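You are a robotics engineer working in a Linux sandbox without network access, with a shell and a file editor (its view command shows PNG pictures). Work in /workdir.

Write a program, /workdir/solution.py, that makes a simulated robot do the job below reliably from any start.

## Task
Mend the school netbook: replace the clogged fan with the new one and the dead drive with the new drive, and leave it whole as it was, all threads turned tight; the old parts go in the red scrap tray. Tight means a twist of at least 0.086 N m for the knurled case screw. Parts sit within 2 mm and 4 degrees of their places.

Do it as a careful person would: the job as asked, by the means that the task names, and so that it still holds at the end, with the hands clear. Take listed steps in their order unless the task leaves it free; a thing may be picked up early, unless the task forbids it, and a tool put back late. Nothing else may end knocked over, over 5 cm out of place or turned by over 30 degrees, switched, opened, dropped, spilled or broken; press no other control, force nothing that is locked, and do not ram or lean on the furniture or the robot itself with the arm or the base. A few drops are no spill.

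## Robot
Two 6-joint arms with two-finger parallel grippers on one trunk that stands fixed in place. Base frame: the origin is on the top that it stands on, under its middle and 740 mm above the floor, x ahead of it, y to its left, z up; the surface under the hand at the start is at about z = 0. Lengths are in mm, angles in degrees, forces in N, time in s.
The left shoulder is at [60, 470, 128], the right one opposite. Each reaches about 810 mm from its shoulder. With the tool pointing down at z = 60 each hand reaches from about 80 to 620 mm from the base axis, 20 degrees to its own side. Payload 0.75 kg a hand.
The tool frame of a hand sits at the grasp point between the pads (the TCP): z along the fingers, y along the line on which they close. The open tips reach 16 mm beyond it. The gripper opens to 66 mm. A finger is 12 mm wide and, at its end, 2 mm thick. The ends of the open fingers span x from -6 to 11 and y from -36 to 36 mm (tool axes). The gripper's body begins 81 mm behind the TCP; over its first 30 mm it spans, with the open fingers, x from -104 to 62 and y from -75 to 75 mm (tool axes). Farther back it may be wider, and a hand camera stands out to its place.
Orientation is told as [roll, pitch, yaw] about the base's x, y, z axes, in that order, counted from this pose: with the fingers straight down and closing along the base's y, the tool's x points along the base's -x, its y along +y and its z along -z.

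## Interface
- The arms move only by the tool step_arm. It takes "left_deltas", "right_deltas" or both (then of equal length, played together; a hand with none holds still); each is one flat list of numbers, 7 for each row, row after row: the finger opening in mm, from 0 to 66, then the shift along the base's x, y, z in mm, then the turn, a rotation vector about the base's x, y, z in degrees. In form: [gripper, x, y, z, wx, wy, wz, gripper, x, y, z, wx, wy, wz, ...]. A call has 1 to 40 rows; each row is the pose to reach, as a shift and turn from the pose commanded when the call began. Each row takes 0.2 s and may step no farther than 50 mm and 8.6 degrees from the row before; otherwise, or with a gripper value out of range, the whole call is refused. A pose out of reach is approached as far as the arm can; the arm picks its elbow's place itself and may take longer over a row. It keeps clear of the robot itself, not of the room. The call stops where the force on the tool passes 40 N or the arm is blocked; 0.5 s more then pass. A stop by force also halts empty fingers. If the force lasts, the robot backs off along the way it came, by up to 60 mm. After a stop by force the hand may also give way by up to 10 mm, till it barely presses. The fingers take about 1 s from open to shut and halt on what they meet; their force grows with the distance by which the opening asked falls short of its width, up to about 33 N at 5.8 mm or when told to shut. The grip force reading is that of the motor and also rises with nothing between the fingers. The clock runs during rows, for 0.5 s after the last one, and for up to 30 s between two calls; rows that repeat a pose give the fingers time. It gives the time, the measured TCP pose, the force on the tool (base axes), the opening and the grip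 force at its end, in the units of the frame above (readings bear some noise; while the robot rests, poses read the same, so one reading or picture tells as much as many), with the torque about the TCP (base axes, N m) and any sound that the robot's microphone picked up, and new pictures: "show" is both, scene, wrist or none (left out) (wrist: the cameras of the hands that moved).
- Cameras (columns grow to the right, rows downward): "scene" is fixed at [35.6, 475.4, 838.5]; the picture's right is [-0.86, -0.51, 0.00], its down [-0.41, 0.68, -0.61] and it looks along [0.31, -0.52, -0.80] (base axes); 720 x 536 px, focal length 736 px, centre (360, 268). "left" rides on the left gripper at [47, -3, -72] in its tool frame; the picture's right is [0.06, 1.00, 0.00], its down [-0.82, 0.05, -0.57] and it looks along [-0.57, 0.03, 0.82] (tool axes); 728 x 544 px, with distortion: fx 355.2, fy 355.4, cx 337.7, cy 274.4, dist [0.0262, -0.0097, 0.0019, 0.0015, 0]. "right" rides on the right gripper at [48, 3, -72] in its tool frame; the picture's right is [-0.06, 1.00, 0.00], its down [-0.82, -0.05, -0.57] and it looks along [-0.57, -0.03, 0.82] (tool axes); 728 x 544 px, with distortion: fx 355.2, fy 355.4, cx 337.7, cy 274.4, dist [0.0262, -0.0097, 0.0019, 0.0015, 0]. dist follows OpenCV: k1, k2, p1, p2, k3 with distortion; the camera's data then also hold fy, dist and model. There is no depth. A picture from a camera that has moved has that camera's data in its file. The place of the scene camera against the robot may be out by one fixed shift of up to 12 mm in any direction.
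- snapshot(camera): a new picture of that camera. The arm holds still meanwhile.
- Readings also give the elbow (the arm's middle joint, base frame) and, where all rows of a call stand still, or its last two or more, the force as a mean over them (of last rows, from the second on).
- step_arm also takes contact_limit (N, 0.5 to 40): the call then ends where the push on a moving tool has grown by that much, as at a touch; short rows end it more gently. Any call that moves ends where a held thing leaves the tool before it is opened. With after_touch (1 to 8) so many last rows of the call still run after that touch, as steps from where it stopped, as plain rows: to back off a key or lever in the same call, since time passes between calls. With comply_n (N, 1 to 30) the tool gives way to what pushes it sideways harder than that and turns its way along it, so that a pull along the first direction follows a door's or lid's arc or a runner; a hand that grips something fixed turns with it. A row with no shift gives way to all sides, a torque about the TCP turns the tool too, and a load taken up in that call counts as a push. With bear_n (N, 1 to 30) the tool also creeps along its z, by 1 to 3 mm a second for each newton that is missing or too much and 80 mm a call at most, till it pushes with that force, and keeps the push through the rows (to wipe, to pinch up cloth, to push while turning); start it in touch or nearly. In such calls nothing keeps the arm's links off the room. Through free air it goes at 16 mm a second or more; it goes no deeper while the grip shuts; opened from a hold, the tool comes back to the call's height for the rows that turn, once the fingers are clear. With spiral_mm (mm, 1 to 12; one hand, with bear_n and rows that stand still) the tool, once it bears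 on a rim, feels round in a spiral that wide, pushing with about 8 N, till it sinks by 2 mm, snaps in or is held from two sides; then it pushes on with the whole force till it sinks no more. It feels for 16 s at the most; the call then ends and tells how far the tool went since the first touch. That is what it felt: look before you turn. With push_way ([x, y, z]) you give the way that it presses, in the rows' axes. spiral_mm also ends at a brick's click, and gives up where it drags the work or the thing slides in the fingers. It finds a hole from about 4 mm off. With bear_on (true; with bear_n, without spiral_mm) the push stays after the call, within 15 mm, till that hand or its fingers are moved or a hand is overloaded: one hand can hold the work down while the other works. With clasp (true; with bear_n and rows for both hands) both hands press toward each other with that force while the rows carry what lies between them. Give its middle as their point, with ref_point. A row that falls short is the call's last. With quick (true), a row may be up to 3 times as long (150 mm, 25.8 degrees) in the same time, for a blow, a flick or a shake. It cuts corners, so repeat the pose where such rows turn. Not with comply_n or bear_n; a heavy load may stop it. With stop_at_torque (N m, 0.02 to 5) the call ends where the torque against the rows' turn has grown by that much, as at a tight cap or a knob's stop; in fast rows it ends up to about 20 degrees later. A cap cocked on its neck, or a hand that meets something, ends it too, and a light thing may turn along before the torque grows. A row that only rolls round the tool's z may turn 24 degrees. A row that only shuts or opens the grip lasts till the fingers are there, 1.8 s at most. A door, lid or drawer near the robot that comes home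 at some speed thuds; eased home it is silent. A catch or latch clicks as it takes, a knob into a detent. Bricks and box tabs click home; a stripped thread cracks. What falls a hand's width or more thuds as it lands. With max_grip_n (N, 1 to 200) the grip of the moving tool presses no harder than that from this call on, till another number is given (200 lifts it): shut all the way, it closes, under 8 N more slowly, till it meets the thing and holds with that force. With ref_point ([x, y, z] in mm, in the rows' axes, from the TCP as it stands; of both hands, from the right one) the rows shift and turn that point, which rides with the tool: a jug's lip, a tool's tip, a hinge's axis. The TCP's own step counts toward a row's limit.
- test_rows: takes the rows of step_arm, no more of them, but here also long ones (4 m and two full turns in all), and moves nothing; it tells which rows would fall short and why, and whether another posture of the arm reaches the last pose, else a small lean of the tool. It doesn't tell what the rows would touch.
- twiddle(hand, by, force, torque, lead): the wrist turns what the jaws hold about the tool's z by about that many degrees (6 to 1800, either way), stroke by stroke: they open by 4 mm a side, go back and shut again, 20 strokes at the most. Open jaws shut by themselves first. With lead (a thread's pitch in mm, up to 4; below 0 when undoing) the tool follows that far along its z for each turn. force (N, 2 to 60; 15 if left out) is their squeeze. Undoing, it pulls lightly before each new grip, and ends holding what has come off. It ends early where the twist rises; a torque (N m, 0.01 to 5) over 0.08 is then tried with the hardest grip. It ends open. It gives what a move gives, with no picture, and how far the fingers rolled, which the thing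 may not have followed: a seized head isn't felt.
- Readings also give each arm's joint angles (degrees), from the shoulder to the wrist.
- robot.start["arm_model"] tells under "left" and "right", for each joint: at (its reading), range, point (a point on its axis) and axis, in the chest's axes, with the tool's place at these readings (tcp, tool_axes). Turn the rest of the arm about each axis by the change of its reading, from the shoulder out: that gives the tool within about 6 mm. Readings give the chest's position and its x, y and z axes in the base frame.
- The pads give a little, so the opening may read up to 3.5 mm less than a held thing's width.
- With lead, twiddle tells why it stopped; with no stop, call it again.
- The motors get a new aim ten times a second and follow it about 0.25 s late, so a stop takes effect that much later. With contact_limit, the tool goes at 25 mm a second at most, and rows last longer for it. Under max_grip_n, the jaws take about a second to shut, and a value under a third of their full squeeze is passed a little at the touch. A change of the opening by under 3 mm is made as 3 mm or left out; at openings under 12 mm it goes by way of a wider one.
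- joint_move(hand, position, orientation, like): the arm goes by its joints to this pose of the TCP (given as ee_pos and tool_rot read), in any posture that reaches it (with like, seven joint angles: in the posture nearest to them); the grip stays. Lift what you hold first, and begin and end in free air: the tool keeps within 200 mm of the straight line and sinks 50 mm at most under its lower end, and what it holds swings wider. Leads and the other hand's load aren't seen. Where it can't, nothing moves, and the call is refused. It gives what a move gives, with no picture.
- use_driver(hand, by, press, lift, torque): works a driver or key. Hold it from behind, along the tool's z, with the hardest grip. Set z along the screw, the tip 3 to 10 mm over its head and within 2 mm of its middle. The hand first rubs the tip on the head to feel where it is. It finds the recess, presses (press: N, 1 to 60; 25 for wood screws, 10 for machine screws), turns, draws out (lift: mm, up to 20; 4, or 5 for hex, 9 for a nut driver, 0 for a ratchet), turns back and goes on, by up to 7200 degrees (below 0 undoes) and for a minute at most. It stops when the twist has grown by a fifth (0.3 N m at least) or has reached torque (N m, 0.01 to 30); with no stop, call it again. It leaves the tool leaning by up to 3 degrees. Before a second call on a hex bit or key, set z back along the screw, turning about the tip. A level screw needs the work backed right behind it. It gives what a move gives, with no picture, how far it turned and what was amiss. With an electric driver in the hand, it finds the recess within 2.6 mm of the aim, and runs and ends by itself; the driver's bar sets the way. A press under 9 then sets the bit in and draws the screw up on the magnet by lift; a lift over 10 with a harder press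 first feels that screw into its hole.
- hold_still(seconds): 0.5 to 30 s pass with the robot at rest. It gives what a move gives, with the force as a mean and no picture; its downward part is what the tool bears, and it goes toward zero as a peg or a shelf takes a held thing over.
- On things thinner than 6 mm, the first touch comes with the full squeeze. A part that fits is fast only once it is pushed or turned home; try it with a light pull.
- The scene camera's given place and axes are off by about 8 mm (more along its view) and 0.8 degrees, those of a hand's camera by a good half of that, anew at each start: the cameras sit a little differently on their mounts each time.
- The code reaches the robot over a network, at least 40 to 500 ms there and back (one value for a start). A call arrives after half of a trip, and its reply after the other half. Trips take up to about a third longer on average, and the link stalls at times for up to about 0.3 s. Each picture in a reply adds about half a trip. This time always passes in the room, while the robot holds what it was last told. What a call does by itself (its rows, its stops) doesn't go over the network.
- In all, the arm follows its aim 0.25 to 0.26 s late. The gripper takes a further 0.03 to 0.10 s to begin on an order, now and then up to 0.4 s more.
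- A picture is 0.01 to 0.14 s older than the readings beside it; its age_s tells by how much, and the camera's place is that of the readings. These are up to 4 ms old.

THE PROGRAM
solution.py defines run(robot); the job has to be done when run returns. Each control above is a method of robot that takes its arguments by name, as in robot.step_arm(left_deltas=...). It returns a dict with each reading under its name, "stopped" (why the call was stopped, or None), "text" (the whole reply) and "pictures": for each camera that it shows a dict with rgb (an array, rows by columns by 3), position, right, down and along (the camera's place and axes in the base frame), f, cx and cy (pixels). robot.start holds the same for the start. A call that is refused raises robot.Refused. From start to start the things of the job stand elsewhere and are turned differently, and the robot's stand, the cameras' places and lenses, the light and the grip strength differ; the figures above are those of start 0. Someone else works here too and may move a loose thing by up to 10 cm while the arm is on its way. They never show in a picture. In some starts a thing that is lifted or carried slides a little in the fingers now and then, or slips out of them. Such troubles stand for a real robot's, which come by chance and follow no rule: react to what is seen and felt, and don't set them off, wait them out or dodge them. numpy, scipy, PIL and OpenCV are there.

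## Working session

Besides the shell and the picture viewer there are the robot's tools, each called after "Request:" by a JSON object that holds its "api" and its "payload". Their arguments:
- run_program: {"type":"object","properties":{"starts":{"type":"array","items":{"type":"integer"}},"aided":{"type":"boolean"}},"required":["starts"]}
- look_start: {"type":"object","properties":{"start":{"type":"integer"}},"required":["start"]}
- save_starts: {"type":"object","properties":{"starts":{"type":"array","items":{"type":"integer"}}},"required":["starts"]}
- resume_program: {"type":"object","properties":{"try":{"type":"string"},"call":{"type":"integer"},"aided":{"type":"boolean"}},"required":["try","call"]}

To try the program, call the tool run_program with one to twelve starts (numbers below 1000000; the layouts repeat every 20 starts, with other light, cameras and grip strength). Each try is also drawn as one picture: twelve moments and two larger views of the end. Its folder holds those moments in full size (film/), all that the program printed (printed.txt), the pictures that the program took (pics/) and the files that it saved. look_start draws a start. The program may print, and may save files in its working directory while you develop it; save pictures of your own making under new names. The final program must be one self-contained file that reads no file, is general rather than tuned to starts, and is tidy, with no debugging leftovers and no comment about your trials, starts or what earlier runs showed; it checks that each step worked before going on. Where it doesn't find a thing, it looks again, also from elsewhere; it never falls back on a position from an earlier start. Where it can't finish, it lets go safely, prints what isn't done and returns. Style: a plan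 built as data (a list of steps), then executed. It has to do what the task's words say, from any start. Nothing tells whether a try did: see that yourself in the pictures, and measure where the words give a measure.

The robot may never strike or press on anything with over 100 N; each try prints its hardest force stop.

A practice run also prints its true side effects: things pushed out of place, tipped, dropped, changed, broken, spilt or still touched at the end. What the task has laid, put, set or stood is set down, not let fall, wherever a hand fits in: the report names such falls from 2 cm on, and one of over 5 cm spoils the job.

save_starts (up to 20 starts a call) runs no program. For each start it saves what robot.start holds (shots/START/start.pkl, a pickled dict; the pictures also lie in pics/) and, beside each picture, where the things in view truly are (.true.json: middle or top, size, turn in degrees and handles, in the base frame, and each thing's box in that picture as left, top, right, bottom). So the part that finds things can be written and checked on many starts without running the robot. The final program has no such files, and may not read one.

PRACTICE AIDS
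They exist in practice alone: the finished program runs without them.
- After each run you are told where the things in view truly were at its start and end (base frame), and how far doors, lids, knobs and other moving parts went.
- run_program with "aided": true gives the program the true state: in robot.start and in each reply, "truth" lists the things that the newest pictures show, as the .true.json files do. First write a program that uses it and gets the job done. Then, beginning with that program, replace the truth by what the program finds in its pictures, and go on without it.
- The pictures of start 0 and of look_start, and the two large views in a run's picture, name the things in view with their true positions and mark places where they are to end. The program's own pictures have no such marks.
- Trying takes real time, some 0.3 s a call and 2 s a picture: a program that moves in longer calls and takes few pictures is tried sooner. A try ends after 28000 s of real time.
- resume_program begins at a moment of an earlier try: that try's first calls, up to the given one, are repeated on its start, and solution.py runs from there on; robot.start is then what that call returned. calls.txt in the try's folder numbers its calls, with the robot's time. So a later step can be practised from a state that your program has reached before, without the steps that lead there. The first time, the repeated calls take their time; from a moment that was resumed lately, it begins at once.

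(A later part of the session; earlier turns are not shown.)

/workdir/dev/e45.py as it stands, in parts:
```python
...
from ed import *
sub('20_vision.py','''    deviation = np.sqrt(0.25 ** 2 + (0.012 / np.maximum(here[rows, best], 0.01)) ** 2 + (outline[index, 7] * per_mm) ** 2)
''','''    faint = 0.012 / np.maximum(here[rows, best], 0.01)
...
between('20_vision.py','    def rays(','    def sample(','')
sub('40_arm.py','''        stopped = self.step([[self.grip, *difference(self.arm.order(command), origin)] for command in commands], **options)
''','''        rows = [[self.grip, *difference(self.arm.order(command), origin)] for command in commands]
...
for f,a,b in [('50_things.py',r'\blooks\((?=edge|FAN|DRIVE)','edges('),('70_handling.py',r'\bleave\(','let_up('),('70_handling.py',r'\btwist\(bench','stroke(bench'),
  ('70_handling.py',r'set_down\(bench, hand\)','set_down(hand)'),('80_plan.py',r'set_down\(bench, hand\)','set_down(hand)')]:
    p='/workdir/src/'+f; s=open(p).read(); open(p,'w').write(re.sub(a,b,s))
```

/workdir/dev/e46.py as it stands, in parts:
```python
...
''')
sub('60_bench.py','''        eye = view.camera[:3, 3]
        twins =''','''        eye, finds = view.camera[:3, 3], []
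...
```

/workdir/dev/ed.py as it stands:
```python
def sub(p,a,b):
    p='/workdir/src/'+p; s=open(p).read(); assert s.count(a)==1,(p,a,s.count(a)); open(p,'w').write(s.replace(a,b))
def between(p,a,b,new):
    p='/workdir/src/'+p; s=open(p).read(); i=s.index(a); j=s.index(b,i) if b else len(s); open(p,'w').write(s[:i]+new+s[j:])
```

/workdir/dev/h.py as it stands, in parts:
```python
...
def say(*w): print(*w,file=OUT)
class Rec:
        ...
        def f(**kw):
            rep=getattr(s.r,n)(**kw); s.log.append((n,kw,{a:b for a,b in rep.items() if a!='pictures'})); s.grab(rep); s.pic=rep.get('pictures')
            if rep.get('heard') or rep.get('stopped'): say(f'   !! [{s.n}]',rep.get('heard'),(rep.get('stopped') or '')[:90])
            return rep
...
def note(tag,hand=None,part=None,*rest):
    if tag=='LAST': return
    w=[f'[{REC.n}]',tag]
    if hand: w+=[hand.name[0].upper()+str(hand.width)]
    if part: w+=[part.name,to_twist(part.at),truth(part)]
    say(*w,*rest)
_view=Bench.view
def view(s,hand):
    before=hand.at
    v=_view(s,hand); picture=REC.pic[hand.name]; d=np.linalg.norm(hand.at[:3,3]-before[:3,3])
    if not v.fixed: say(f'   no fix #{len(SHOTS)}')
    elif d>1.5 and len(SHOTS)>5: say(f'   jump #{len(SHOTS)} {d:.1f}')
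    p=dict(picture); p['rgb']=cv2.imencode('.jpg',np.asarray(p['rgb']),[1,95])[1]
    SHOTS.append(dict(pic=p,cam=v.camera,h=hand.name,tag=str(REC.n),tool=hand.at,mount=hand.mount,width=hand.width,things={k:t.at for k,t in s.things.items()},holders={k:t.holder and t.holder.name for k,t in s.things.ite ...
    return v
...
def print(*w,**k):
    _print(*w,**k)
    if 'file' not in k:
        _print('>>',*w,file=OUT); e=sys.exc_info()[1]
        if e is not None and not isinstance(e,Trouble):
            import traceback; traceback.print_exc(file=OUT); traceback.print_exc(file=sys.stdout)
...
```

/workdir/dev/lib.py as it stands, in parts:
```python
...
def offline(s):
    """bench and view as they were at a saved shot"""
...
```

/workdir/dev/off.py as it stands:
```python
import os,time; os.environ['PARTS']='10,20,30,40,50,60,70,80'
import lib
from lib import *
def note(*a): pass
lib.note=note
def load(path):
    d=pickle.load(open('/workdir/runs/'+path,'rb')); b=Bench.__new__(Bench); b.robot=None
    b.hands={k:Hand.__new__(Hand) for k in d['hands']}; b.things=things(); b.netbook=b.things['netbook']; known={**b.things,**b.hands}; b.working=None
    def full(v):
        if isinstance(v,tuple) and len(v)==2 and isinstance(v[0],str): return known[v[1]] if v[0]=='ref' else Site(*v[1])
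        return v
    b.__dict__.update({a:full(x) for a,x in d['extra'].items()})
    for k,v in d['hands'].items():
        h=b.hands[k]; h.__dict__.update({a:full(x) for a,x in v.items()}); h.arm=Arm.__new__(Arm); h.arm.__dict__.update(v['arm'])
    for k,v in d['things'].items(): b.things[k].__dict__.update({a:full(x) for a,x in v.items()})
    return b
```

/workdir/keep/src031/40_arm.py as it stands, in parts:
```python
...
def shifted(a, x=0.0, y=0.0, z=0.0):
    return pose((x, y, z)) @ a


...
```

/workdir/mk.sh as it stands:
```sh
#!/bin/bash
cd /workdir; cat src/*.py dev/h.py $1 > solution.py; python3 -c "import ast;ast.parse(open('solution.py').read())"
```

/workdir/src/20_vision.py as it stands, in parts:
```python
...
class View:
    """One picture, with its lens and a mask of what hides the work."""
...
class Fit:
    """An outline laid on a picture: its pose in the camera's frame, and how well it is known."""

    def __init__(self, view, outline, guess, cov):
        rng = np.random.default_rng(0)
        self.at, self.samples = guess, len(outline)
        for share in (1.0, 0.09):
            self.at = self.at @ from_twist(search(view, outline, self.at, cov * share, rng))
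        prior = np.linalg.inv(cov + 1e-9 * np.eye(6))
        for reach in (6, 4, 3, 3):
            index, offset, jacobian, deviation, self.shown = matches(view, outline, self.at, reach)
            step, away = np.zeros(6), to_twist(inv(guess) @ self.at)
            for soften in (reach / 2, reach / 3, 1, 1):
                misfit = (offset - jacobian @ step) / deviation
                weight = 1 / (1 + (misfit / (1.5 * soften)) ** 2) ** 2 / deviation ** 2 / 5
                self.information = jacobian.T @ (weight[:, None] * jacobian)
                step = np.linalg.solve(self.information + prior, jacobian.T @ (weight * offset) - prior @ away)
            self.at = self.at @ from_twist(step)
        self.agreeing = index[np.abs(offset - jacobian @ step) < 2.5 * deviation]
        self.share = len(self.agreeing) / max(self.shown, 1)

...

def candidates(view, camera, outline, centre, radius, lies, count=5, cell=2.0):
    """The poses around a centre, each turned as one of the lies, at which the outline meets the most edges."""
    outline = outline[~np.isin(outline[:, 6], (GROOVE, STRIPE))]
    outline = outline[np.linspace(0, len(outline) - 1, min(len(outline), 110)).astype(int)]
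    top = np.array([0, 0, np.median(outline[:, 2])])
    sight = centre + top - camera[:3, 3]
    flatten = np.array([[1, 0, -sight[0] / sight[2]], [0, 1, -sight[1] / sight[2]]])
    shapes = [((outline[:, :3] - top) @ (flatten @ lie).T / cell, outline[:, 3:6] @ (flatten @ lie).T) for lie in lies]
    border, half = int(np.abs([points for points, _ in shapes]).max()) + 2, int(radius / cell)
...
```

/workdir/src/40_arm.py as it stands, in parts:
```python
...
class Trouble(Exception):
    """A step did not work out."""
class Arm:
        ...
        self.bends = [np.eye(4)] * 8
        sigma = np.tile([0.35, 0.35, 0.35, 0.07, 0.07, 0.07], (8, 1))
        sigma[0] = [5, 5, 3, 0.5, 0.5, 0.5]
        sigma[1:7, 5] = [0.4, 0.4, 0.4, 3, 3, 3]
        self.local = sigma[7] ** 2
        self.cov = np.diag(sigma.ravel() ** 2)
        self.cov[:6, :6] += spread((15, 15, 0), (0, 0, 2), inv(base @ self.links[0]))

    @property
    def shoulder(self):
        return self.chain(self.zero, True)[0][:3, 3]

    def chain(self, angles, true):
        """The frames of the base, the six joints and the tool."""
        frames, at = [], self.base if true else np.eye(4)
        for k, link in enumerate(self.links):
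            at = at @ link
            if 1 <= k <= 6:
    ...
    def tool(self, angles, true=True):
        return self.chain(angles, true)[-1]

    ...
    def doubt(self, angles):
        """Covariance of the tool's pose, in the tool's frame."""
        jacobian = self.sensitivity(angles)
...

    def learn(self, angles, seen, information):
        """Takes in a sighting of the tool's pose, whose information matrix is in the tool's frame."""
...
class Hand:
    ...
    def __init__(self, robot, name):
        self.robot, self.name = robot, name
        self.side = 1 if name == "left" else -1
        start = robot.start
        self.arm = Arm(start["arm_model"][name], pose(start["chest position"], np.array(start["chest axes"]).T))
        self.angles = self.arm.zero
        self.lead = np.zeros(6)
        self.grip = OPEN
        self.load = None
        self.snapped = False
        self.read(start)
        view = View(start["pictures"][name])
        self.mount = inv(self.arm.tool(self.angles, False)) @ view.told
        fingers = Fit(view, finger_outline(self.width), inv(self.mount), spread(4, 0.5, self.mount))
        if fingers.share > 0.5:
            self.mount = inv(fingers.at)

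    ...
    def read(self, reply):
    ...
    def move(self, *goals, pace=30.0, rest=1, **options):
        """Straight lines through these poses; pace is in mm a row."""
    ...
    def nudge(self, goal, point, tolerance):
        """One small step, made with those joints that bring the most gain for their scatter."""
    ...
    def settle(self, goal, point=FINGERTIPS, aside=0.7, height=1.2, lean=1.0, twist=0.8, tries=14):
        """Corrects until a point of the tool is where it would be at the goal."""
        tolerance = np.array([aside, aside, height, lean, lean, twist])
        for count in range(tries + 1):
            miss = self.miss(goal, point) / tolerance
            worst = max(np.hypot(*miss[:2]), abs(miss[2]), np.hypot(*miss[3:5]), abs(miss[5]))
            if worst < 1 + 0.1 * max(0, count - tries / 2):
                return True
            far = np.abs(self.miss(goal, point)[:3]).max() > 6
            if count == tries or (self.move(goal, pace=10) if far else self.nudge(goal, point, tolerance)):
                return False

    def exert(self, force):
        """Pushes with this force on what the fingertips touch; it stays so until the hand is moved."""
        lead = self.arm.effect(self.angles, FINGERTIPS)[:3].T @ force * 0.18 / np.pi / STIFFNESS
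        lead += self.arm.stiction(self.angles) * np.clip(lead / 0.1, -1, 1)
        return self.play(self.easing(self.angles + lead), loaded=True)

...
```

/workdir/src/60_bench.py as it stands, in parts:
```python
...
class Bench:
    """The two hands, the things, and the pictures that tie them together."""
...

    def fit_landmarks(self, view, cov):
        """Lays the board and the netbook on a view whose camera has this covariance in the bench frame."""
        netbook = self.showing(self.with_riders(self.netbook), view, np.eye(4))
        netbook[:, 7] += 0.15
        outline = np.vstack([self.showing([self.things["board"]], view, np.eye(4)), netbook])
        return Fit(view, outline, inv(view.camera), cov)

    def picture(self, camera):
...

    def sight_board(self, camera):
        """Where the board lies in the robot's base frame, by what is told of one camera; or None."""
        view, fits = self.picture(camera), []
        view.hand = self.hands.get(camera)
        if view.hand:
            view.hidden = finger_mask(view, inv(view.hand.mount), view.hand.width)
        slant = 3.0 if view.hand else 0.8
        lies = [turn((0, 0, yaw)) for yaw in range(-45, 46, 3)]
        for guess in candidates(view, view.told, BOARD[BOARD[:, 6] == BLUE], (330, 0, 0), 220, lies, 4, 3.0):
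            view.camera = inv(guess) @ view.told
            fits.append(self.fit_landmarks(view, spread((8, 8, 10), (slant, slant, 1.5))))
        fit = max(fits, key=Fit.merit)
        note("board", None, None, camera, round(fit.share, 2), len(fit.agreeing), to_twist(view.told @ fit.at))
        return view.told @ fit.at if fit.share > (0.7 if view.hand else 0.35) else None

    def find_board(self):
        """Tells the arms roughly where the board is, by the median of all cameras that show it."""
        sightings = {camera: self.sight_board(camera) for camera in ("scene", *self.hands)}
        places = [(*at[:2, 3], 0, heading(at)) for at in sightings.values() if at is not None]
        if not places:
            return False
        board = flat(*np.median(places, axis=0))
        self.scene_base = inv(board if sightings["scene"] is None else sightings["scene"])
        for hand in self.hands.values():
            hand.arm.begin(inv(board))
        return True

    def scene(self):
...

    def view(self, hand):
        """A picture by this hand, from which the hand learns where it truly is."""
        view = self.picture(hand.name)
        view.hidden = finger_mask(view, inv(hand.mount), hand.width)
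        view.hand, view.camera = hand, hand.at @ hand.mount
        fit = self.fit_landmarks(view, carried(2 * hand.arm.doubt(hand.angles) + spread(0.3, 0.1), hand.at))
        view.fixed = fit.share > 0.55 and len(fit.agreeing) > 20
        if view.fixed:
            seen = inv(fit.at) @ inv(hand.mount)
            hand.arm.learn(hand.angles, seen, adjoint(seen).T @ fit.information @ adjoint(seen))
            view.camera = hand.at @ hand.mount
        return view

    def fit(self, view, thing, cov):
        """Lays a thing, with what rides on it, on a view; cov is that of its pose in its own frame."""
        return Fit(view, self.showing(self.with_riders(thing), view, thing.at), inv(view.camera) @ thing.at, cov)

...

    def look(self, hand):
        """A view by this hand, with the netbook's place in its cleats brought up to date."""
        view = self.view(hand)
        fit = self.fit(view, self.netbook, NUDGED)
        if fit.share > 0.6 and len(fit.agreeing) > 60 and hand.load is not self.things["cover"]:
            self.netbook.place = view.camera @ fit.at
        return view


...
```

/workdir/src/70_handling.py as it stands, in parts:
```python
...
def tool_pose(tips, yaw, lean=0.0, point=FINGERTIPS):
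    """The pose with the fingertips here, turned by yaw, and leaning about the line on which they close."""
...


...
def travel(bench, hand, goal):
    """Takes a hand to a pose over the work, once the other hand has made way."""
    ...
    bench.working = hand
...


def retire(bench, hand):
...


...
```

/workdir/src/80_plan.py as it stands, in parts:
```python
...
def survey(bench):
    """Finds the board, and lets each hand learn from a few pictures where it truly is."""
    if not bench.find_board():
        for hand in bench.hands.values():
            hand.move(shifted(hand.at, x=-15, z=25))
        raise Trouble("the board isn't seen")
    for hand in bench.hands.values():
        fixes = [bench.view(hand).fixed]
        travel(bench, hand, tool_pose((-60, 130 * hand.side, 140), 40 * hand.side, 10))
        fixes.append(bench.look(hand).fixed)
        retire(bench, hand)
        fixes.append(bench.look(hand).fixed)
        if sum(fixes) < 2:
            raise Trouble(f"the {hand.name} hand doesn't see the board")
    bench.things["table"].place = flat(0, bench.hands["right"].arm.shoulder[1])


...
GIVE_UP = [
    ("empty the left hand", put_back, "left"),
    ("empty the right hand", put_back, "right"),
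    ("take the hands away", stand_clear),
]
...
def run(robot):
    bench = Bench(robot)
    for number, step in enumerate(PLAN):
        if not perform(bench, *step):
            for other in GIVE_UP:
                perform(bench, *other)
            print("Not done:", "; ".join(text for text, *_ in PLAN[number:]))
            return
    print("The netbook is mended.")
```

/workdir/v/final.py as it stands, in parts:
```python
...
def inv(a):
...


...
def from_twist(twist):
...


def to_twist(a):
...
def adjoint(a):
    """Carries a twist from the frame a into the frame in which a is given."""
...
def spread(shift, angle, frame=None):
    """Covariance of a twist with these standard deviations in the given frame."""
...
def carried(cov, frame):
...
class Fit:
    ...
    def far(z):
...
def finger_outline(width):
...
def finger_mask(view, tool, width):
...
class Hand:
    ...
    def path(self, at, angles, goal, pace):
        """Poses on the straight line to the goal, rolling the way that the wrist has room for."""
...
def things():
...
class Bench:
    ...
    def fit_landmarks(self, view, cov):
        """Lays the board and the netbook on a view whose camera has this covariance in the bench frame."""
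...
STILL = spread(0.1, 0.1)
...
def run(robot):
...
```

```bash
cd /workdir
cat > dev/t52.py <<'E'
from off import *
from multiprocessing import Pool
cv2.setNumThreads(1)
def one(run):
    S=pickle.load(open(run+'/shots.pkl','rb')); out=[]
    if int(S[0]['tag'])>6: return []
    for s in S[:6]:
        b,v=offline(s); f=b.fit_landmarks(v,STILL); out+=[f.share,len(f.agreeing)]
    return [[int(run.split('start')[1])]+out]
runs=sorted(r for r in glob.glob('runs/0[34][01267]_*') if os.path.exists(r+'/shots.pkl'))
with Pool(2) as p: A=np.array(sum(p.map(one,runs),[]),float)
np.set_printoptions(precision=2,floatmode='fixed')
print(len(A)); print('min',A[A[:,0]!=210].min(0)); print('med',np.median(A,0)); print(A[A[:,1::2].min(1)<.8])
E
time python3 dev/t52.py; cat dev/ed.py
```

```text
58
min [ 7.00  0.13 82.00  0.11 40.00  0.88 55.00  0.13  7.00  0.08 27.00  0.04  6.00]
med [ 38.50   0.99 323.50   0.99 333.00   0.96 106.00   0.98 364.50   1.00 247.50   0.97 103.00]
[[ 32.00   0.13  82.00   0.11  40.00   1.00  55.00   0.13   7.00   0.08  27.00   0.04   6.00]
 [210.00   0.59 156.00   0.12  39.00   0.83  74.00   0.99 375.00   1.00 232.00   1.00 103.00]]
def sub(p,a,b):
    p='/workdir/src/'+p; s=open(p).read(); assert s.count(a)==1,(p,a,s.count(a)); open(p,'w').write(s.replace(a,b))
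def between(p,a,b,new):
    p='/workdir/src/'+p; s=open(p).read(); i=s.index(a); j=s.index(b,i) if b else len(s); open(p,'w').write(s[:i]+new+s[j:])
real	0m20.048s
user	0m38.309s
sys	0m0.711s
```

```bash
cd /workdir && cat > dev/p48.py <<'E'
from ed import *
sub('20_vision.py','''    def __init__(self, view, outline, guess, cov):
        rng = np.random.default_rng(0)
        self.at, self.samples = guess, len(outline)
''','''    def __init__(self, view, outline, guess, cov, begin=(0, 0, 0, 0, 0, 0)):
        rng = np.random.default_rng(0)
        self.at, self.samples = guess @ from_twist(begin), len(outline)
''')
sub('20_vision.py','''def candidates(view,''','''def best_fit(view, outline, guess, cov, good):
    """A fit that is begun afresh from other poses within the spread as long as less than a good share agrees."""
    fit = Fit(view, outline, guess, cov)
    for begin in np.random.default_rng(0).multivariate_normal(np.zeros(6), cov, 16, check_valid="ignore"):
        if fit.share < good:
            fit = max(fit, Fit(view, outline, guess, cov, begin), key=Fit.merit)
    return fit


def candidates(view,''')
between('40_arm.py','''        self.read(start)
        view = View(''','''    @property
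    def at(self):''','''        self.mount = None
        self.read(start)

    def see_fingers(self, view):
        """Learns from the fingers' silhouettes where the camera truly sits on the hand."""
        told = inv(self.arm.tool(self.angles, False)) @ view.told
        fit = best_fit(view, finger_outline(self.width), inv(told), spread((3, 3, 6), 0.4, told), 0.9)
        note("fingers", self, None, round(fit.share, 2), to_twist(inv(fit.at @ told)))
        if fit.share < 0.75:
            raise Trouble(f"the {self.name} camera doesn't show the fingers clearly")
        self.mount = inv(fit.at)

''')
between('40_arm.py','''        """Corrects until a point of the tool''','''    def exert(''','''        """Corrects until a point of the tool is where it would be at the goal. Gives up if something is in the way."""
        tolerance, gaps = np.array([aside, aside, height, lean, lean, twist]), []
        for count in range(tries):
            miss = self.miss(goal, point)
            share = miss / tolerance
            worst = max(np.hypot(*share[:2]), abs(share[2]), np.hypot(*share[3:5]), abs(share[5]))
            gaps.append(np.abs(miss[:3]).max())
            blocked = count > 3 and min(gaps[-5:]) > max(2.5, gaps[-5] - 1)
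            if worst < 1 + 0.1 * max(0, count - tries / 2) or blocked:
                note("LAST" if not blocked else "BLOCKED", self, None, gaps)
                return
            if self.move(goal, pace=10) if gaps[-1] > 6 else self.nudge(goal, point, tolerance):
                return

''')
sub('60_bench.py','def fit_landmarks(self, view, cov):','def fit_landmarks(self, view, cov, good=0.0):')
sub('60_bench.py','return Fit(view, outline, inv(view.camera), cov)','return best_fit(view, outline, inv(view.camera), cov, good)')
sub('60_bench.py','''        if view.hand:
            view.hidden =''','''        if view.hand:
            view.hand.see_fingers(view)
            view.hidden =''')
sub('60_bench.py','''        if not places:
            return False
''','''        if not places:
            raise Trouble("the board isn't seen")
''')
sub('60_bench.py','''            hand.arm.begin(inv(board))
        return True
''','''            hand.arm.begin(inv(board))
''')
between('60_bench.py','    def view(self, hand):','    def fit(self, view, thing, cov):','''    def view(self, hand, strict=False):
        """A picture by this hand, from which it learns where it truly is. If strict, it has to show that beyond doubt."""
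        view = self.picture(hand.name)
        view.hidden = finger_mask(view, inv(hand.mount), hand.width)
        view.hand, view.camera = hand, hand.at @ hand.mount
        cov = carried(2 * hand.arm.doubt(hand.angles) + spread(0.3, 0.1), hand.at)
        fit = self.fit_landmarks(view, cov, 0.9 if strict else 0.55)
        note("LAST" if fit.share > 0.55 and not strict else "fix", hand, None, round(fit.share, 2), len(fit.agreeing))
        if strict and (fit.share < 0.8 or len(fit.agreeing) < 50):
            raise Trouble(f"the {hand.name} hand doesn't see the board clearly")
        if fit.share > 0.55 and len(fit.agreeing) > 20:
            seen = inv(fit.at) @ inv(hand.mount)
            hand.arm.learn(hand.angles, seen, adjoint(seen).T @ fit.information @ adjoint(seen))
            view.camera = hand.at @ hand.mount
        return view

''')
sub('60_bench.py','''    def look(self, hand):''','''    def look(self, hand, strict=False):''')
sub('60_bench.py','''        view = self.view(hand)
        fit = self.fit(view, self.netbook''','''        view = self.view(hand, strict)
        fit = self.fit(view, self.netbook''')
between('80_plan.py','    if not bench.find_board():','''    bench.things["table"].place''','''    try:
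        bench.find_board()
        for hand in bench.hands.values():
            bench.view(hand, strict=True)
        for hand in bench.hands.values():
            travel(bench, hand, tool_pose((-60, 130 * hand.side, 140), 40 * hand.side, 10))
            bench.look(hand, strict=True)
            retire(bench, hand)
            bench.look(hand)
    except Trouble:
        for hand in bench.hands.values():
            hand.move(shifted(hand.at, x=-15, z=15))
        raise
''')
sub('80_plan.py','''            for other in GIVE_UP:
''','''            for other in GIVE_UP if number else ():
''')
E
cd dev && python3 p48.py; cd ..; grep -n "settle(\|\.fixed" src/*.py
python3 - <<'E'
p='/workdir/dev/h.py'; s=open(p).read()
s=s.replace("def view(s,hand):","def view(s,hand,strict=False):").replace("v=_view(s,hand);","v=_view(s,hand,strict);").replace("""    if not v.fixed: say(f'   no fix #{len(SHOTS)}')
    elif d>1.5""","    if d>1.5")
open(p,'w').write(s)
E
cat > dev/t53.py <<'E'
from off import *
import lib
from multiprocessing import Pool
cv2.setNumThreads(1)
class R:
    def __init__(s,k): s.start=pickle.load(open(f'/workdir/shots/{k}/start.pkl','rb'))
    def snapshot(s,camera): return s.start
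def one(k):
    N=[]; t=time.process_time()
    lib.note=lambda tag,*a: N.append((tag,*a[2:]))
    r=R(k); b=Bench(r)
    try:
        b.find_board()
        for h in b.hands.values(): b.view(h,True)
    except Trouble as e: print(k,e,[x[:3] for x in N],flush=True); return [k]+[0]*10
    return [k]+[x[1] for x in N if x[0]=='fingers']+[y for x in N if x[0]=='fix' for y in x[1:3]]+[x[2] for x in N if x[0]=='board']+[time.process_time()-t]
ks=[int(k) for k in sys.argv[1:]] or sorted(int(k) for k in os.listdir('/workdir/shots'))
with Pool(2) as p: A=np.array(p.map(one,ks,1),float)
np.set_printoptions(precision=2,floatmode='fixed'); ok=A[:,1]>0
print('k fingers L R | fix L n R n | board s l r | cpu'); print(ok.sum(),'of',len(A)); print('min',A[ok].min(0)); print('med',np.median(A,0)); print('max',A.max(0))
print(A if len(A)<12 else A[(A[:,1:3].min(1)<.82)|(A[:,[3,5]].min(1)<.9)])
E
time python3 dev/t53.py 163 200 396 210 32 108 110 155
```

```text
src/40_arm.py:292:    def settle(self, goal, point=FINGERTIPS, aside=0.7, height=1.2, lean=1.0, twist=0.8, tries=14):
src/70_handling.py:169:    hand.settle(over(above + 4.5), aside=1, height=2.5)
src/70_handling.py:172:    hand.settle(part.at @ grip, height=0.9)
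src/70_handling.py:254:    hand.settle(shifted(goal, z=site.depth + 3), origin, *((0.5, 1.2, 0.7, 0.5) if snug else (2, 2, 1, 2)))
src/70_handling.py:313:    hand.settle(shifted(place, z=5), aside=1.5, height=2, lean=2, twist=3)
src/70_handling.py:524:        hand.settle(goal, ON_AXIS, height=1, lean=0.8, twist=5)
k fingers L R | fix L n R n | board s l r | cpu
8 of 8
min [ 32.00   0.89   0.79   0.97 301.00   0.95 261.00   0.46   0.97   0.95   3.69]
med [159.00   0.95   0.90   0.99 350.50   0.99 378.00   0.82   0.99   0.99   5.47]
max [396.00   0.98   0.99   0.99 506.00   1.00 469.00   0.85   1.00   0.99   6.67]
[[163.00   0.98   0.91   0.99 506.00   0.99 381.00   0.85   0.99   0.99   3.88]
 [200.00   0.95   0.92   0.97 301.00   0.95 341.00   0.85   0.97   0.95   3.69]
 [396.00   0.92   0.99   0.98 323.00   0.98 458.00   0.84   0.98   0.98   3.78]
 [210.00   0.98   0.92   0.99 314.00   0.99 375.00   0.79   0.99   0.99   5.42]
 [ 32.00   0.97   0.88   0.98 372.00   0.98 261.00   0.46   0.98   0.98   5.53]
 [108.00   0.96   0.79   0.99 329.00   0.99 318.00   0.83   0.99   0.99   5.51]
 [110.00   0.89   0.79   0.99 378.00   0.99 432.00   0.77   1.00   0.99   6.67]
 [155.00   0.90   0.79   0.99 379.00   1.00 469.00   0.81   0.99   0.99   6.37]]
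real	0m21.155s
user	0m40.782s
sys	0m0.698s
```

```bash
cd /workdir && cat > dev/p48b.py <<'E'
from ed import *
sub('40_arm.py','''        self.mount = None
''','''        self.mount, self.mount_share = None, 0.0
''')
sub('40_arm.py','''"""Learns from the fingers' silhouettes where the camera truly sits on the hand."""''','''"""Learns where the camera truly sits on the hand, from the clearest view of the fingers so far."""''')
sub('40_arm.py','''        if fit.share < 0.75:
            raise Trouble(f"the {self.name} camera doesn't show the fingers clearly")
        self.mount = inv(fit.at)
''','''        if fit.share > self.mount_share:
            self.mount, self.mount_share = inv(fit.at), fit.share
        if self.mount_share < 0.75:
            raise Trouble(f"the {self.name} camera doesn't show the fingers clearly")
''')
sub('60_bench.py','''        """A picture by this hand, from which it learns where it truly is. If strict, it has to show that beyond doubt."""
        view = self.picture(hand.name)
''','''        """A picture by this hand, from which it learns where it truly is; if strict, beyond doubt."""
        view = self.picture(hand.name)
        if strict:
            hand.see_fingers(view)
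''')
E
cd dev && python3 p48b.py; cd ..; sed -i "s/return \[k\]+\[x\[1\] for x in N if x\[0\]=='fingers'\]/return [k]+[x[1] for x in N if x[0]=='fingers'][:2]/" dev/t53.py; time timeout 570 python3 dev/t53.py $(seq 300 397)
```

```text
k fingers L R | fix L n R n | board s l r | cpu
98 of 98
min [300.00   0.84   0.81   0.93 197.00   0.96 152.00   0.49   0.63   0.96   3.48]
med [348.50   0.94   0.94   0.99 362.00   0.99 408.00   0.81   0.99   0.99   4.10]
max [397.00   1.00   1.00   1.00 666.00   1.00 596.00   0.90   1.00   1.00  10.06]
[[308.00   0.90   0.81   0.99 360.00   0.99 286.00   0.81   0.99   0.99   9.19]]
real	4m14.608s
user	8m14.162s
sys	0m6.579s
```

```bash
cd /workdir; ./mk.sh dev/none.py; rm -rf keep/src048; cp -r src keep/src048
```

```text
(no output)
```

Request:
{"api": "run_program", "payload": {"starts": [200,210,163,396,108,70,71,72,73,74,75,76], "aided": true}}

```text
start 200: the program ran to its end; ended at 1326 s after 850 calls; force stops 0; side effects: none; picture: runs/053_start200/film.png
truly, at the start (base frame, mm): new fan middle [410.0, -195.0, 25.0], turned -90.0 degrees; new drive middle [410.0, -300.0, 24.0], turned -90.0 degrees; service cover middle [322.0, 5.0, 54.0], turned -90.0 degrees; knurled case screw middle [277.0, 108.0, 52.0], turned -90.0 degrees; knurled case screw middle [277.0, -98.0, 52.0], turned -90.0 degrees; long-life battery middle [407.0, 5.0, 47.0], turned -90.0 degrees; clogged fan middle [320.0, 55.0, 41.0], turned -90.0 degrees; scrap tray top [390.0, 265.0, 16.0], turned -90.0 degrees; red scrap tray middle [390.0, 265.0, 23.0], turned -90.0 degrees; school netbook middle [345.0, 5.0, 33.0], turned -90.0 degrees; blue work board middle [340.0, 5.0, 11.0], turned -90.0 degrees; netbook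 leaflet middle [604.0, 41.0, 133.0], turned -90.0 degrees
truly, at the end (base frame, mm): new fan middle [320.0, 55.0, 41.0], turned -90.0 degrees; service cover middle [321.0, 5.0, 54.0], turned -90.0 degrees; knurled case screw middle [277.0, 108.0, 52.0], turned 39.0 degrees; knurled case screw middle [277.0, -98.0, 52.0], turned 35.0 degrees; long-life battery middle [407.0, 5.0, 47.0], turned -90.0 degrees; clogged fan middle [389.0, 307.0, 21.0], turned -90.0 degrees; dead drive middle [390.0, 233.0, 20.0], turned -90.0 degrees; scrap tray top [390.0, 265.0, 16.0], turned -90.0 degrees; red scrap tray middle [390.0, 265.0, 23.0], turned -90.0 degrees; school netbook middle [345.0, 5.0, 33.0], turned -90.0 degrees; blue work board middle [340.0, 5.0, 11.0], turned -90.0 degrees; netbook leaflet middle [604.0, 41.0, 133.0], turned -90.0 degrees
The netbook is mended.

start 210: the program ran to its end; ended at 1367 s after 910 calls; force stops 0; side effects: none; picture: runs/053_start210/film.png
truly, at the start (base frame, mm): new fan middle [410.0, -245.0, 25.0], turned -90.0 degrees; new drive middle [410.0, -350.0, 24.0], turned -90.0 degrees; service cover middle [322.0, -45.0, 54.0], turned -90.0 degrees; knurled case screw middle [277.0, 58.0, 52.0], turned -90.0 degrees; knurled case screw middle [277.0, -148.0, 52.0], turned -90.0 degrees; long-life battery middle [407.0, -45.0, 47.0], turned -90.0 degrees; clogged fan middle [320.0, 5.0, 41.0], turned -90.0 degrees; scrap tray top [390.0, 215.0, 16.0], turned -90.0 degrees; school netbook middle [345.0, -45.0, 33.0], turned -90.0 degrees; blue work board middle [340.0, -45.0, 11.0], turned -90.0 degrees; red scrap tray middle [390.0, 215.0, 23.0], turned -90.0 degrees; netbook leaflet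 middle [607.0, -31.0, 133.0], turned -89.0 degrees
truly, at the end (base frame, mm): new fan middle [319.0, 5.0, 41.0], turned -90.0 degrees; service cover middle [321.0, -45.0, 54.0], turned -90.0 degrees; knurled case screw middle [276.0, 58.0, 52.0], turned 33.0 degrees; knurled case screw middle [277.0, -148.0, 52.0], turned 92.0 degrees; long-life battery middle [407.0, -45.0, 47.0], turned -90.0 degrees; clogged fan middle [391.0, 256.0, 21.0], turned -91.0 degrees; dead drive middle [390.0, 183.0, 20.0], turned -91.0 degrees; scrap tray top [390.0, 215.0, 16.0], turned -90.0 degrees; red scrap tray middle [390.0, 215.0, 23.0], turned -90.0 degrees; school netbook middle [344.0, -45.0, 33.0], turned -90.0 degrees; blue work board middle [340.0, -45.0, 11.0], turned -90.0 degrees; netbook leaflet middle [607.0, -31.0, 133.0], turned -89.0 degrees
stand the right screw in a holder: the right screw doesn't go down
stand the right screw in a holder: the right screw isn't seen at its site
The netbook is mended.

start 163: the program ran to its end; ended at 1221 s after 789 calls; force stops 0; side effects: none; picture: runs/053_start163/film.png
truly, at the start (base frame, mm): new fan middle [410.0, -245.0, 25.0], turned -90.0 degrees; new drive middle [410.0, -350.0, 24.0], turned -90.0 degrees; service cover middle [321.0, -45.0, 54.0], turned -90.0 degrees; knurled case screw middle [277.0, 58.0, 52.0], turned -90.0 degrees; knurled case screw middle [277.0, -148.0, 52.0], turned -90.0 degrees; long-life battery middle [407.0, -45.0, 47.0], turned -90.0 degrees; clogged fan middle [320.0, 5.0, 41.0], turned -90.0 degrees; scrap tray top [390.0, 215.0, 16.0], turned -90.0 degrees; school netbook middle [345.0, -45.0, 33.0], turned -90.0 degrees; blue work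 board middle [340.0, -45.0, 11.0], turned -90.0 degrees; red scrap tray middle [390.0, 215.0, 23.0], turned -90.0 degrees; netbook leaflet middle [610.0, -70.0, 133.0], turned -90.0 degrees
truly, at the end (base frame, mm): new fan middle [321.0, 5.0, 41.0], turned -90.0 degrees; service cover middle [323.0, -45.0, 54.0], turned -90.0 degrees; knurled case screw middle [278.0, 58.0, 52.0], turned 29.0 degrees; knurled case screw middle [278.0, -148.0, 52.0], turned 40.0 degrees; long-life battery middle [408.0, -46.0, 47.0], turned -90.0 degrees; clogged fan middle [389.0, 257.0, 21.0], turned -90.0 degrees; dead drive middle [391.0, 182.0, 20.0], turned -90.0 degrees; scrap tray top [391.0, 215.0, 16.0], turned -90.0 degrees; red scrap tray middle [391.0, 215.0, 23.0], turned -90.0 degrees; school netbook middle [346.0, -45.0, 33.0], turned -90.0 degrees; blue work board middle [340.0, -45.0, 11.0], turned -90.0 degrees; netbook leaflet middle [610.0, -70.0, 133.0], turned -90.0 degrees
The netbook is mended.

start 396: the program ran to its end; ended at 1438 s after 907 calls; force stops 0; side effects: none; picture: runs/053_start396/film.png
truly, at the start (base frame, mm): new fan middle [410.0, -245.0, 25.0], turned -90.0 degrees; new drive middle [410.0, -350.0, 24.0], turned -90.0 degrees; service cover middle [321.0, -45.0, 54.0], turned -90.0 degrees; knurled case screw middle [277.0, 58.0, 52.0], turned -90.0 degrees; knurled case screw middle [277.0, -148.0, 52.0], turned -90.0 degrees; long-life battery middle [407.0, -45.0, 47.0], turned -90.0 degrees; clogged fan middle [320.0, 5.0, 41.0], turned -90.0 degrees; scrap tray top [390.0, 215.0, 16.0], turned -90.0 degrees; red scrap tray middle [390.0, 215.0, 23.0], turned -90.0 degrees; school netbook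 middle [345.0, -45.0, 33.0], turned -90.0 degrees; blue work board middle [340.0, -45.0, 11.0], turned -90.0 degrees; netbook leaflet middle [605.0, -45.0, 133.0], turned -90.0 degrees
truly, at the end (base frame, mm): new fan middle [320.0, 6.0, 41.0], turned -90.0 degrees; service cover middle [322.0, -45.0, 54.0], turned -90.0 degrees; knurled case screw middle [277.0, 59.0, 52.0], turned -84.0 degrees; knurled case screw middle [276.0, -147.0, 52.0], turned 27.0 degrees; long-life battery middle [407.0, -45.0, 47.0], turned -90.0 degrees; clogged fan middle [392.0, 257.0, 21.0], turned -90.0 degrees; dead drive middle [391.0, 182.0, 20.0], turned -90.0 degrees; scrap tray top [391.0, 215.0, 16.0], turned -90.0 degrees; red scrap tray middle [391.0, 215.0, 23.0], turned -90.0 degrees; school netbook middle [345.0, -45.0, 33.0], turned -90.0 degrees; blue work board middle [340.0, -45.0, 11.0], turned -90.0 degrees; netbook leaflet middle [605.0, -45.0, 133.0], turned -90.0 degrees
fit the new drive: the new drive slipped out of the right hand
fit the new drive: the new drive doesn't go down
The netbook is mended.

start 108: the program ran to its end; ended at 1448 s after 822 calls; force stops 0; side effects: none; picture: runs/053_start108/film.png
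truly, at the start (base frame, mm): new fan middle [410.0, -195.0, 25.0], turned -90.0 degrees; new drive middle [410.0, -300.0, 24.0], turned -90.0 degrees; service cover middle [322.0, 5.0, 54.0], turned -90.0 degrees; knurled case screw middle [277.0, 108.0, 52.0], turned -90.0 degrees; knurled case screw middle [277.0, -98.0, 52.0], turned -90.0 degrees; long-life battery middle [407.0, 5.0, 47.0], turned -90.0 degrees; clogged fan middle [320.0, 55.0, 41.0], turned -90.0 degrees; scrap tray top [390.0, 265.0, 16.0], turned -90.0 degrees; school netbook middle [345.0, 5.0, 33.0], turned -90.0 degrees; blue work board middle [340.0, 5.0, 11.0], turned -90.0 degrees; red scrap tray middle [390.0, 265.0, 23.0], turned -90.0 degrees; netbook leaflet middle [605.0, 5.0, 133.0], turned -90.0 degrees
truly, at the end (base frame, mm): new fan middle [319.0, 54.0, 41.0], turned -91.0 degrees; service cover middle [321.0, 4.0, 54.0], turned -90.0 degrees; knurled case screw middle [277.0, 108.0, 52.0], turned 38.0 degrees; knurled case screw middle [276.0, -98.0, 52.0], turned -24.0 degrees; long-life battery middle [407.0, 5.0, 47.0], turned -90.0 degrees; clogged fan middle [391.0, 307.0, 21.0], turned -90.0 degrees; dead drive middle [390.0, 233.0, 20.0], turned -90.0 degrees; scrap tray top [390.0, 265.0, 16.0], turned -90.0 degrees; red scrap tray middle [390.0, 265.0, 23.0], turned -90.0 degrees; school netbook middle [344.0, 5.0, 33.0], turned -90.0 degrees; blue work board middle [340.0, 5.0, 11.0], turned -90.0 degrees; netbook leaflet middle [605.0, 5.0, 133.0], turned -90.0 degrees
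The netbook is mended.

start 70: the program ran to its end; ended at 1156 s after 790 calls; force stops 0; side effects: none; picture: runs/053_start70/film.png
truly, at the start (base frame, mm): new fan middle [410.0, -245.0, 25.0], turned -90.0 degrees; new drive middle [410.0, -350.0, 24.0], turned -90.0 degrees; service cover middle [321.0, -45.0, 54.0], turned -90.0 degrees; knurled case screw middle [277.0, 58.0, 52.0], turned -90.0 degrees; knurled case screw middle [277.0, -148.0, 52.0], turned -90.0 degrees; long-life battery middle [407.0, -45.0, 47.0], turned -90.0 degrees; clogged fan middle [320.0, 5.0, 41.0], turned -90.0 degrees; scrap tray top [390.0, 215.0, 16.0], turned -90.0 degrees; red scrap tray middle [390.0, 215.0, 23.0], turned -90.0 degrees; school netbook middle [345.0, -45.0, 33.0], turned -90.0 degrees; blue work board middle [340.0, -45.0, 11.0], turned -90.0 degrees; netbook leaflet middle [607.0, -31.0, 133.0], turned -89.0 degrees
truly, at the end (base frame, mm): new fan middle [320.0, 5.0, 41.0], turned -90.0 degrees; service cover middle [321.0, -45.0, 54.0], turned -90.0 degrees; knurled case screw middle [277.0, 58.0, 52.0], turned 37.0 degrees; knurled case screw middle [276.0, -148.0, 52.0], turned 30.0 degrees; long-life battery middle [407.0, -45.0, 47.0], turned -90.0 degrees; clogged fan middle [391.0, 258.0, 21.0], turned -90.0 degrees; dead drive middle [390.0, 181.0, 20.0], turned -90.0 degrees; scrap tray top [390.0, 215.0, 16.0], turned -90.0 degrees; red scrap tray middle [390.0, 215.0, 23.0], turned -90.0 degrees; school netbook middle [345.0, -45.0, 33.0], turned -90.0 degrees; blue work board middle [340.0, -45.0, 11.0], turned -90.0 degrees; netbook leaflet middle [607.0, -31.0, 133.0], turned -89.0 degrees
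The netbook is mended.

start 71: the program ran to its end; ended at 1443 s after 1000 calls; force stops 0; side effects: none; picture: runs/053_start71/film.png
truly, at the start (base frame, mm): new fan middle [410.0, -245.0, 25.0], turned -90.0 degrees; new drive middle [410.0, -350.0, 24.0], turned -90.0 degrees; service cover middle [322.0, -45.0, 54.0], turned -90.0 degrees; knurled case screw middle [277.0, 58.0, 52.0], turned -90.0 degrees; knurled case screw middle [277.0, -148.0, 52.0], turned -90.0 degrees; long-life battery middle [407.0, -45.0, 47.0], turned -90.0 degrees; clogged fan middle [320.0, 5.0, 41.0], turned -90.0 degrees; scrap tray top [390.0, 215.0, 16.0], turned -90.0 degrees; school netbook middle [345.0, -45.0, 33.0], turned -90.0 degrees; blue work board middle [340.0, -45.0, 11.0], turned -90.0 degrees; red scrap tray middle [390.0, 215.0, 23.0], turned -90.0 degrees; netbook leaflet middle [611.0, -88.0, 133.0], turned -89.0 degrees
truly, at the end (base frame, mm): service cover middle [322.0, -45.0, 54.0], turned -90.0 degrees; knurled case screw middle [277.0, 58.0, 52.0], turned 45.0 degrees; knurled case screw middle [277.0, -148.0, 52.0], turned 32.0 degrees; long-life battery middle [408.0, -45.0, 47.0], turned -90.0 degrees; clogged fan middle [390.0, 258.0, 21.0], turned -90.0 degrees; dead drive middle [391.0, 182.0, 20.0], turned -90.0 degrees; scrap tray top [390.0, 215.0, 16.0], turned -90.0 degrees; red scrap tray middle [390.0, 215.0, 23.0], turned -90.0 degrees; school netbook middle [345.0, -45.0, 33.0], turned -90.0 degrees; blue work board middle [340.0, -45.0, 11.0], turned -90.0 degrees; netbook leaflet middle [611.0, -88.0, 133.0], turned -89.0 degrees
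stand the right screw in a holder: the right screw doesn't go down
stand the right screw in a holder: the right screw doesn't go down
put the cover on: the cover doesn't lie as it should
The netbook is mended.

start 72: the program ran to its end; ended at 1324 s after 812 calls; force stops 0; side effects: none; picture: runs/053_start72/film.png
truly, at the start (base frame, mm): new fan middle [410.0, -245.0, 25.0], turned -90.0 degrees; new drive middle [410.0, -350.0, 24.0], turned -90.0 degrees; service cover middle [321.0, -45.0, 54.0], turned -90.0 degrees; knurled case screw middle [277.0, 58.0, 52.0], turned -90.0 degrees; knurled case screw middle [277.0, -148.0, 52.0], turned -90.0 degrees; long-life battery middle [407.0, -45.0, 47.0], turned -90.0 degrees; clogged fan middle [320.0, 5.0, 41.0], turned -90.0 degrees; scrap tray top [390.0, 215.0, 16.0], turned -90.0 degrees; school netbook middle [345.0, -45.0, 33.0], turned -90.0 degrees; red scrap tray middle [390.0, 215.0, 23.0], turned -90.0 degrees; blue work board middle [340.0, -45.0, 11.0], turned -90.0 degrees; netbook leaflet middle [613.0, -42.0, 133.0], turned -91.0 degrees
truly, at the end (base frame, mm): service cover middle [322.0, -44.0, 54.0], turned -90.0 degrees; knurled case screw middle [278.0, 59.0, 52.0], turned 16.0 degrees; knurled case screw middle [277.0, -147.0, 52.0], turned 37.0 degrees; long-life battery middle [408.0, -44.0, 47.0], turned -90.0 degrees; clogged fan middle [392.0, 257.0, 21.0], turned -90.0 degrees; dead drive middle [391.0, 182.0, 20.0], turned -90.0 degrees; scrap tray top [391.0, 215.0, 16.0], turned -90.0 degrees; red scrap tray middle [391.0, 215.0, 23.0], turned -90.0 degrees; school netbook middle [345.0, -44.0, 33.0], turned -90.0 degrees; blue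 work board middle [340.0, -45.0, 11.0], turned -90.0 degrees; netbook leaflet middle [613.0, -42.0, 133.0], turned -91.0 degrees
put the battery in: the battery isn't where it was
The netbook is mended.

start 73: the program ran to its end; ended at 1437 s after 859 calls; force stops 0; side effects: none; picture: runs/053_start73/film.png
truly, at the start (base frame, mm): new fan middle [410.0, -245.0, 25.0], turned -90.0 degrees; new drive middle [410.0, -350.0, 24.0], turned -90.0 degrees; service cover middle [321.0, -45.0, 54.0], turned -90.0 degrees; knurled case screw middle [277.0, 58.0, 52.0], turned -90.0 degrees; knurled case screw middle [277.0, -148.0, 52.0], turned -90.0 degrees; long-life battery middle [407.0, -45.0, 47.0], turned -90.0 degrees; clogged fan middle [320.0, 5.0, 41.0], turned -90.0 degrees; scrap tray top [390.0, 215.0, 16.0], turned -90.0 degrees; school netbook middle [345.0, -45.0, 33.0], turned -90.0 degrees; red scrap tray middle [390.0, 215.0, 23.0], turned -90.0 degrees; blue work board middle [340.0, -45.0, 11.0], turned -90.0 degrees; netbook leaflet middle [607.0, -38.0, 133.0], turned -89.0 degrees
truly, at the end (base frame, mm): new fan middle [320.0, 5.0, 41.0], turned -90.0 degrees; service cover middle [321.0, -45.0, 54.0], turned -90.0 degrees; knurled case screw middle [276.0, 58.0, 52.0], turned 27.0 degrees; knurled case screw middle [276.0, -148.0, 52.0], turned 50.0 degrees; long-life battery middle [407.0, -45.0, 47.0], turned -90.0 degrees; clogged fan middle [390.0, 258.0, 21.0], turned -90.0 degrees; dead drive middle [392.0, 183.0, 20.0], turned -90.0 degrees; scrap tray top [390.0, 215.0, 16.0], turned -90.0 degrees; red scrap tray middle [390.0, 215.0, 23.0], turned -90.0 degrees; school netbook middle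 [344.0, -45.0, 33.0], turned -90.0 degrees; blue work board middle [340.0, -45.0, 11.0], turned -90.0 degrees; netbook leaflet middle [607.0, -38.0, 133.0], turned -89.0 degrees
The netbook is mended.

start 74: the program ran to its end; ended at 1203 s after 802 calls; force stops 0; side effects: none; picture: runs/053_start74/film.png
truly, at the start (base frame, mm): new fan middle [410.0, -245.0, 25.0], turned -90.0 degrees; new drive middle [410.0, -350.0, 24.0], turned -90.0 degrees; service cover middle [321.0, -45.0, 54.0], turned -90.0 degrees; knurled case screw middle [277.0, 58.0, 52.0], turned -90.0 degrees; knurled case screw middle [277.0, -148.0, 52.0], turned -90.0 degrees; long-life battery middle [407.0, -45.0, 47.0], turned -90.0 degrees; clogged fan middle [320.0, 5.0, 41.0], turned -90.0 degrees; scrap tray top [390.0, 215.0, 16.0], turned -90.0 degrees; red scrap tray middle [390.0, 215.0, 23.0], turned -90.0 degrees; school netbook middle [345.0, -45.0, 33.0], turned -90.0 degrees; blue work board middle [340.0, -45.0, 11.0], turned -90.0 degrees; netbook leaflet middle [613.0, -33.0, 133.0], turned -90.0 degrees
truly, at the end (base frame, mm): new fan middle [320.0, 6.0, 41.0], turned -90.0 degrees; service cover middle [321.0, -45.0, 54.0], turned -90.0 degrees; knurled case screw middle [277.0, 59.0, 52.0], turned 27.0 degrees; knurled case screw middle [276.0, -147.0, 52.0], turned 63.0 degrees; long-life battery middle [407.0, -45.0, 47.0], turned -90.0 degrees; clogged fan middle [390.0, 258.0, 21.0], turned -90.0 degrees; dead drive middle [390.0, 182.0, 20.0], turned -90.0 degrees; scrap tray top [390.0, 215.0, 16.0], turned -90.0 degrees; red scrap tray middle [390.0, 215.0, 23.0], turned -90.0 degrees; school netbook middle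 [345.0, -45.0, 33.0], turned -90.0 degrees; blue work board middle [340.0, -45.0, 11.0], turned -90.0 degrees; netbook leaflet middle [613.0, -33.0, 133.0], turned -90.0 degrees
stand the right screw in a holder: the right screw doesn't come out
The netbook is mended.

start 75: the program ran to its end; ended at 1319 s after 778 calls; force stops 0; side effects: none; picture: runs/053_start75/film.png
truly, at the start (base frame, mm): new fan middle [410.0, -245.0, 25.0], turned -90.0 degrees; new drive middle [410.0, -350.0, 24.0], turned -90.0 degrees; service cover middle [321.0, -45.0, 54.0], turned -90.0 degrees; knurled case screw middle [277.0, 58.0, 52.0], turned -90.0 degrees; knurled case screw middle [277.0, -148.0, 52.0], turned -90.0 degrees; long-life battery middle [407.0, -45.0, 47.0], turned -90.0 degrees; clogged fan middle [320.0, 5.0, 41.0], turned -90.0 degrees; scrap tray top [390.0, 215.0, 16.0], turned -90.0 degrees; school netbook middle [345.0, -45.0, 33.0], turned -90.0 degrees; red scrap tray middle [390.0, 215.0, 23.0], turned -90.0 degrees; blue work board middle [340.0, -45.0, 11.0], turned -90.0 degrees; netbook leaflet middle [605.0, -45.0, 133.0], turned -90.0 degrees
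truly, at the end (base frame, mm): service cover middle [321.0, -44.0, 54.0], turned -90.0 degrees; knurled case screw middle [277.0, 59.0, 52.0], turned 18.0 degrees; knurled case screw middle [276.0, -147.0, 52.0], turned 27.0 degrees; long-life battery middle [407.0, -44.0, 47.0], turned -90.0 degrees; clogged fan middle [392.0, 257.0, 21.0], turned -90.0 degrees; dead drive middle [390.0, 182.0, 20.0], turned -91.0 degrees; scrap tray top [391.0, 215.0, 16.0], turned -90.0 degrees; red scrap tray middle [391.0, 215.0, 23.0], turned -90.0 degrees; school netbook middle [344.0, -44.0, 33.0], turned -90.0 degrees; blue work board middle [340.0, -45.0, 11.0], turned -90.0 degrees; netbook leaflet middle [605.0, -45.0, 133.0], turned -90.0 degrees
The netbook is mended.

start 76: the program ran to its end; ended at 1338 s after 867 calls; force stops 0; side effects: none; picture: runs/053_start76/film.png
truly, at the start (base frame, mm): new fan middle [410.0, -245.0, 25.0], turned -90.0 degrees; new drive middle [410.0, -350.0, 24.0], turned -90.0 degrees; service cover middle [321.0, -45.0, 54.0], turned -90.0 degrees; knurled case screw middle [277.0, 58.0, 52.0], turned -90.0 degrees; knurled case screw middle [277.0, -148.0, 52.0], turned -90.0 degrees; long-life battery middle [407.0, -45.0, 47.0], turned -90.0 degrees; clogged fan middle [320.0, 5.0, 41.0], turned -90.0 degrees; scrap tray top [390.0, 215.0, 16.0], turned -90.0 degrees; red scrap tray middle [390.0, 215.0, 23.0], turned -90.0 degrees; school netbook middle [345.0, -45.0, 33.0], turned -90.0 degrees; blue work board middle [340.0, -45.0, 11.0], turned -90.0 degrees; netbook leaflet middle [605.0, -45.0, 133.0], turned -90.0 degrees
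truly, at the end (base frame, mm): new fan middle [320.0, 5.0, 41.0], turned -90.0 degrees; service cover middle [321.0, -45.0, 54.0], turned -90.0 degrees; knurled case screw middle [277.0, 58.0, 52.0], turned 49.0 degrees; knurled case screw middle [277.0, -148.0, 52.0], turned 61.0 degrees; long-life battery middle [407.0, -45.0, 47.0], turned -90.0 degrees; clogged fan middle [390.0, 257.0, 21.0], turned -90.0 degrees; dead drive middle [390.0, 183.0, 20.0], turned -90.0 degrees; scrap tray top [391.0, 215.0, 16.0], turned -90.0 degrees; red scrap tray middle [391.0, 215.0, 23.0], turned -90.0 degrees; school netbook middle [345.0, -45.0, 33.0], turned -90.0 degrees; blue work board middle [340.0, -45.0, 11.0], turned -90.0 degrees; netbook leaflet middle [605.0, -45.0, 133.0], turned -90.0 degrees
The netbook is mended.
```

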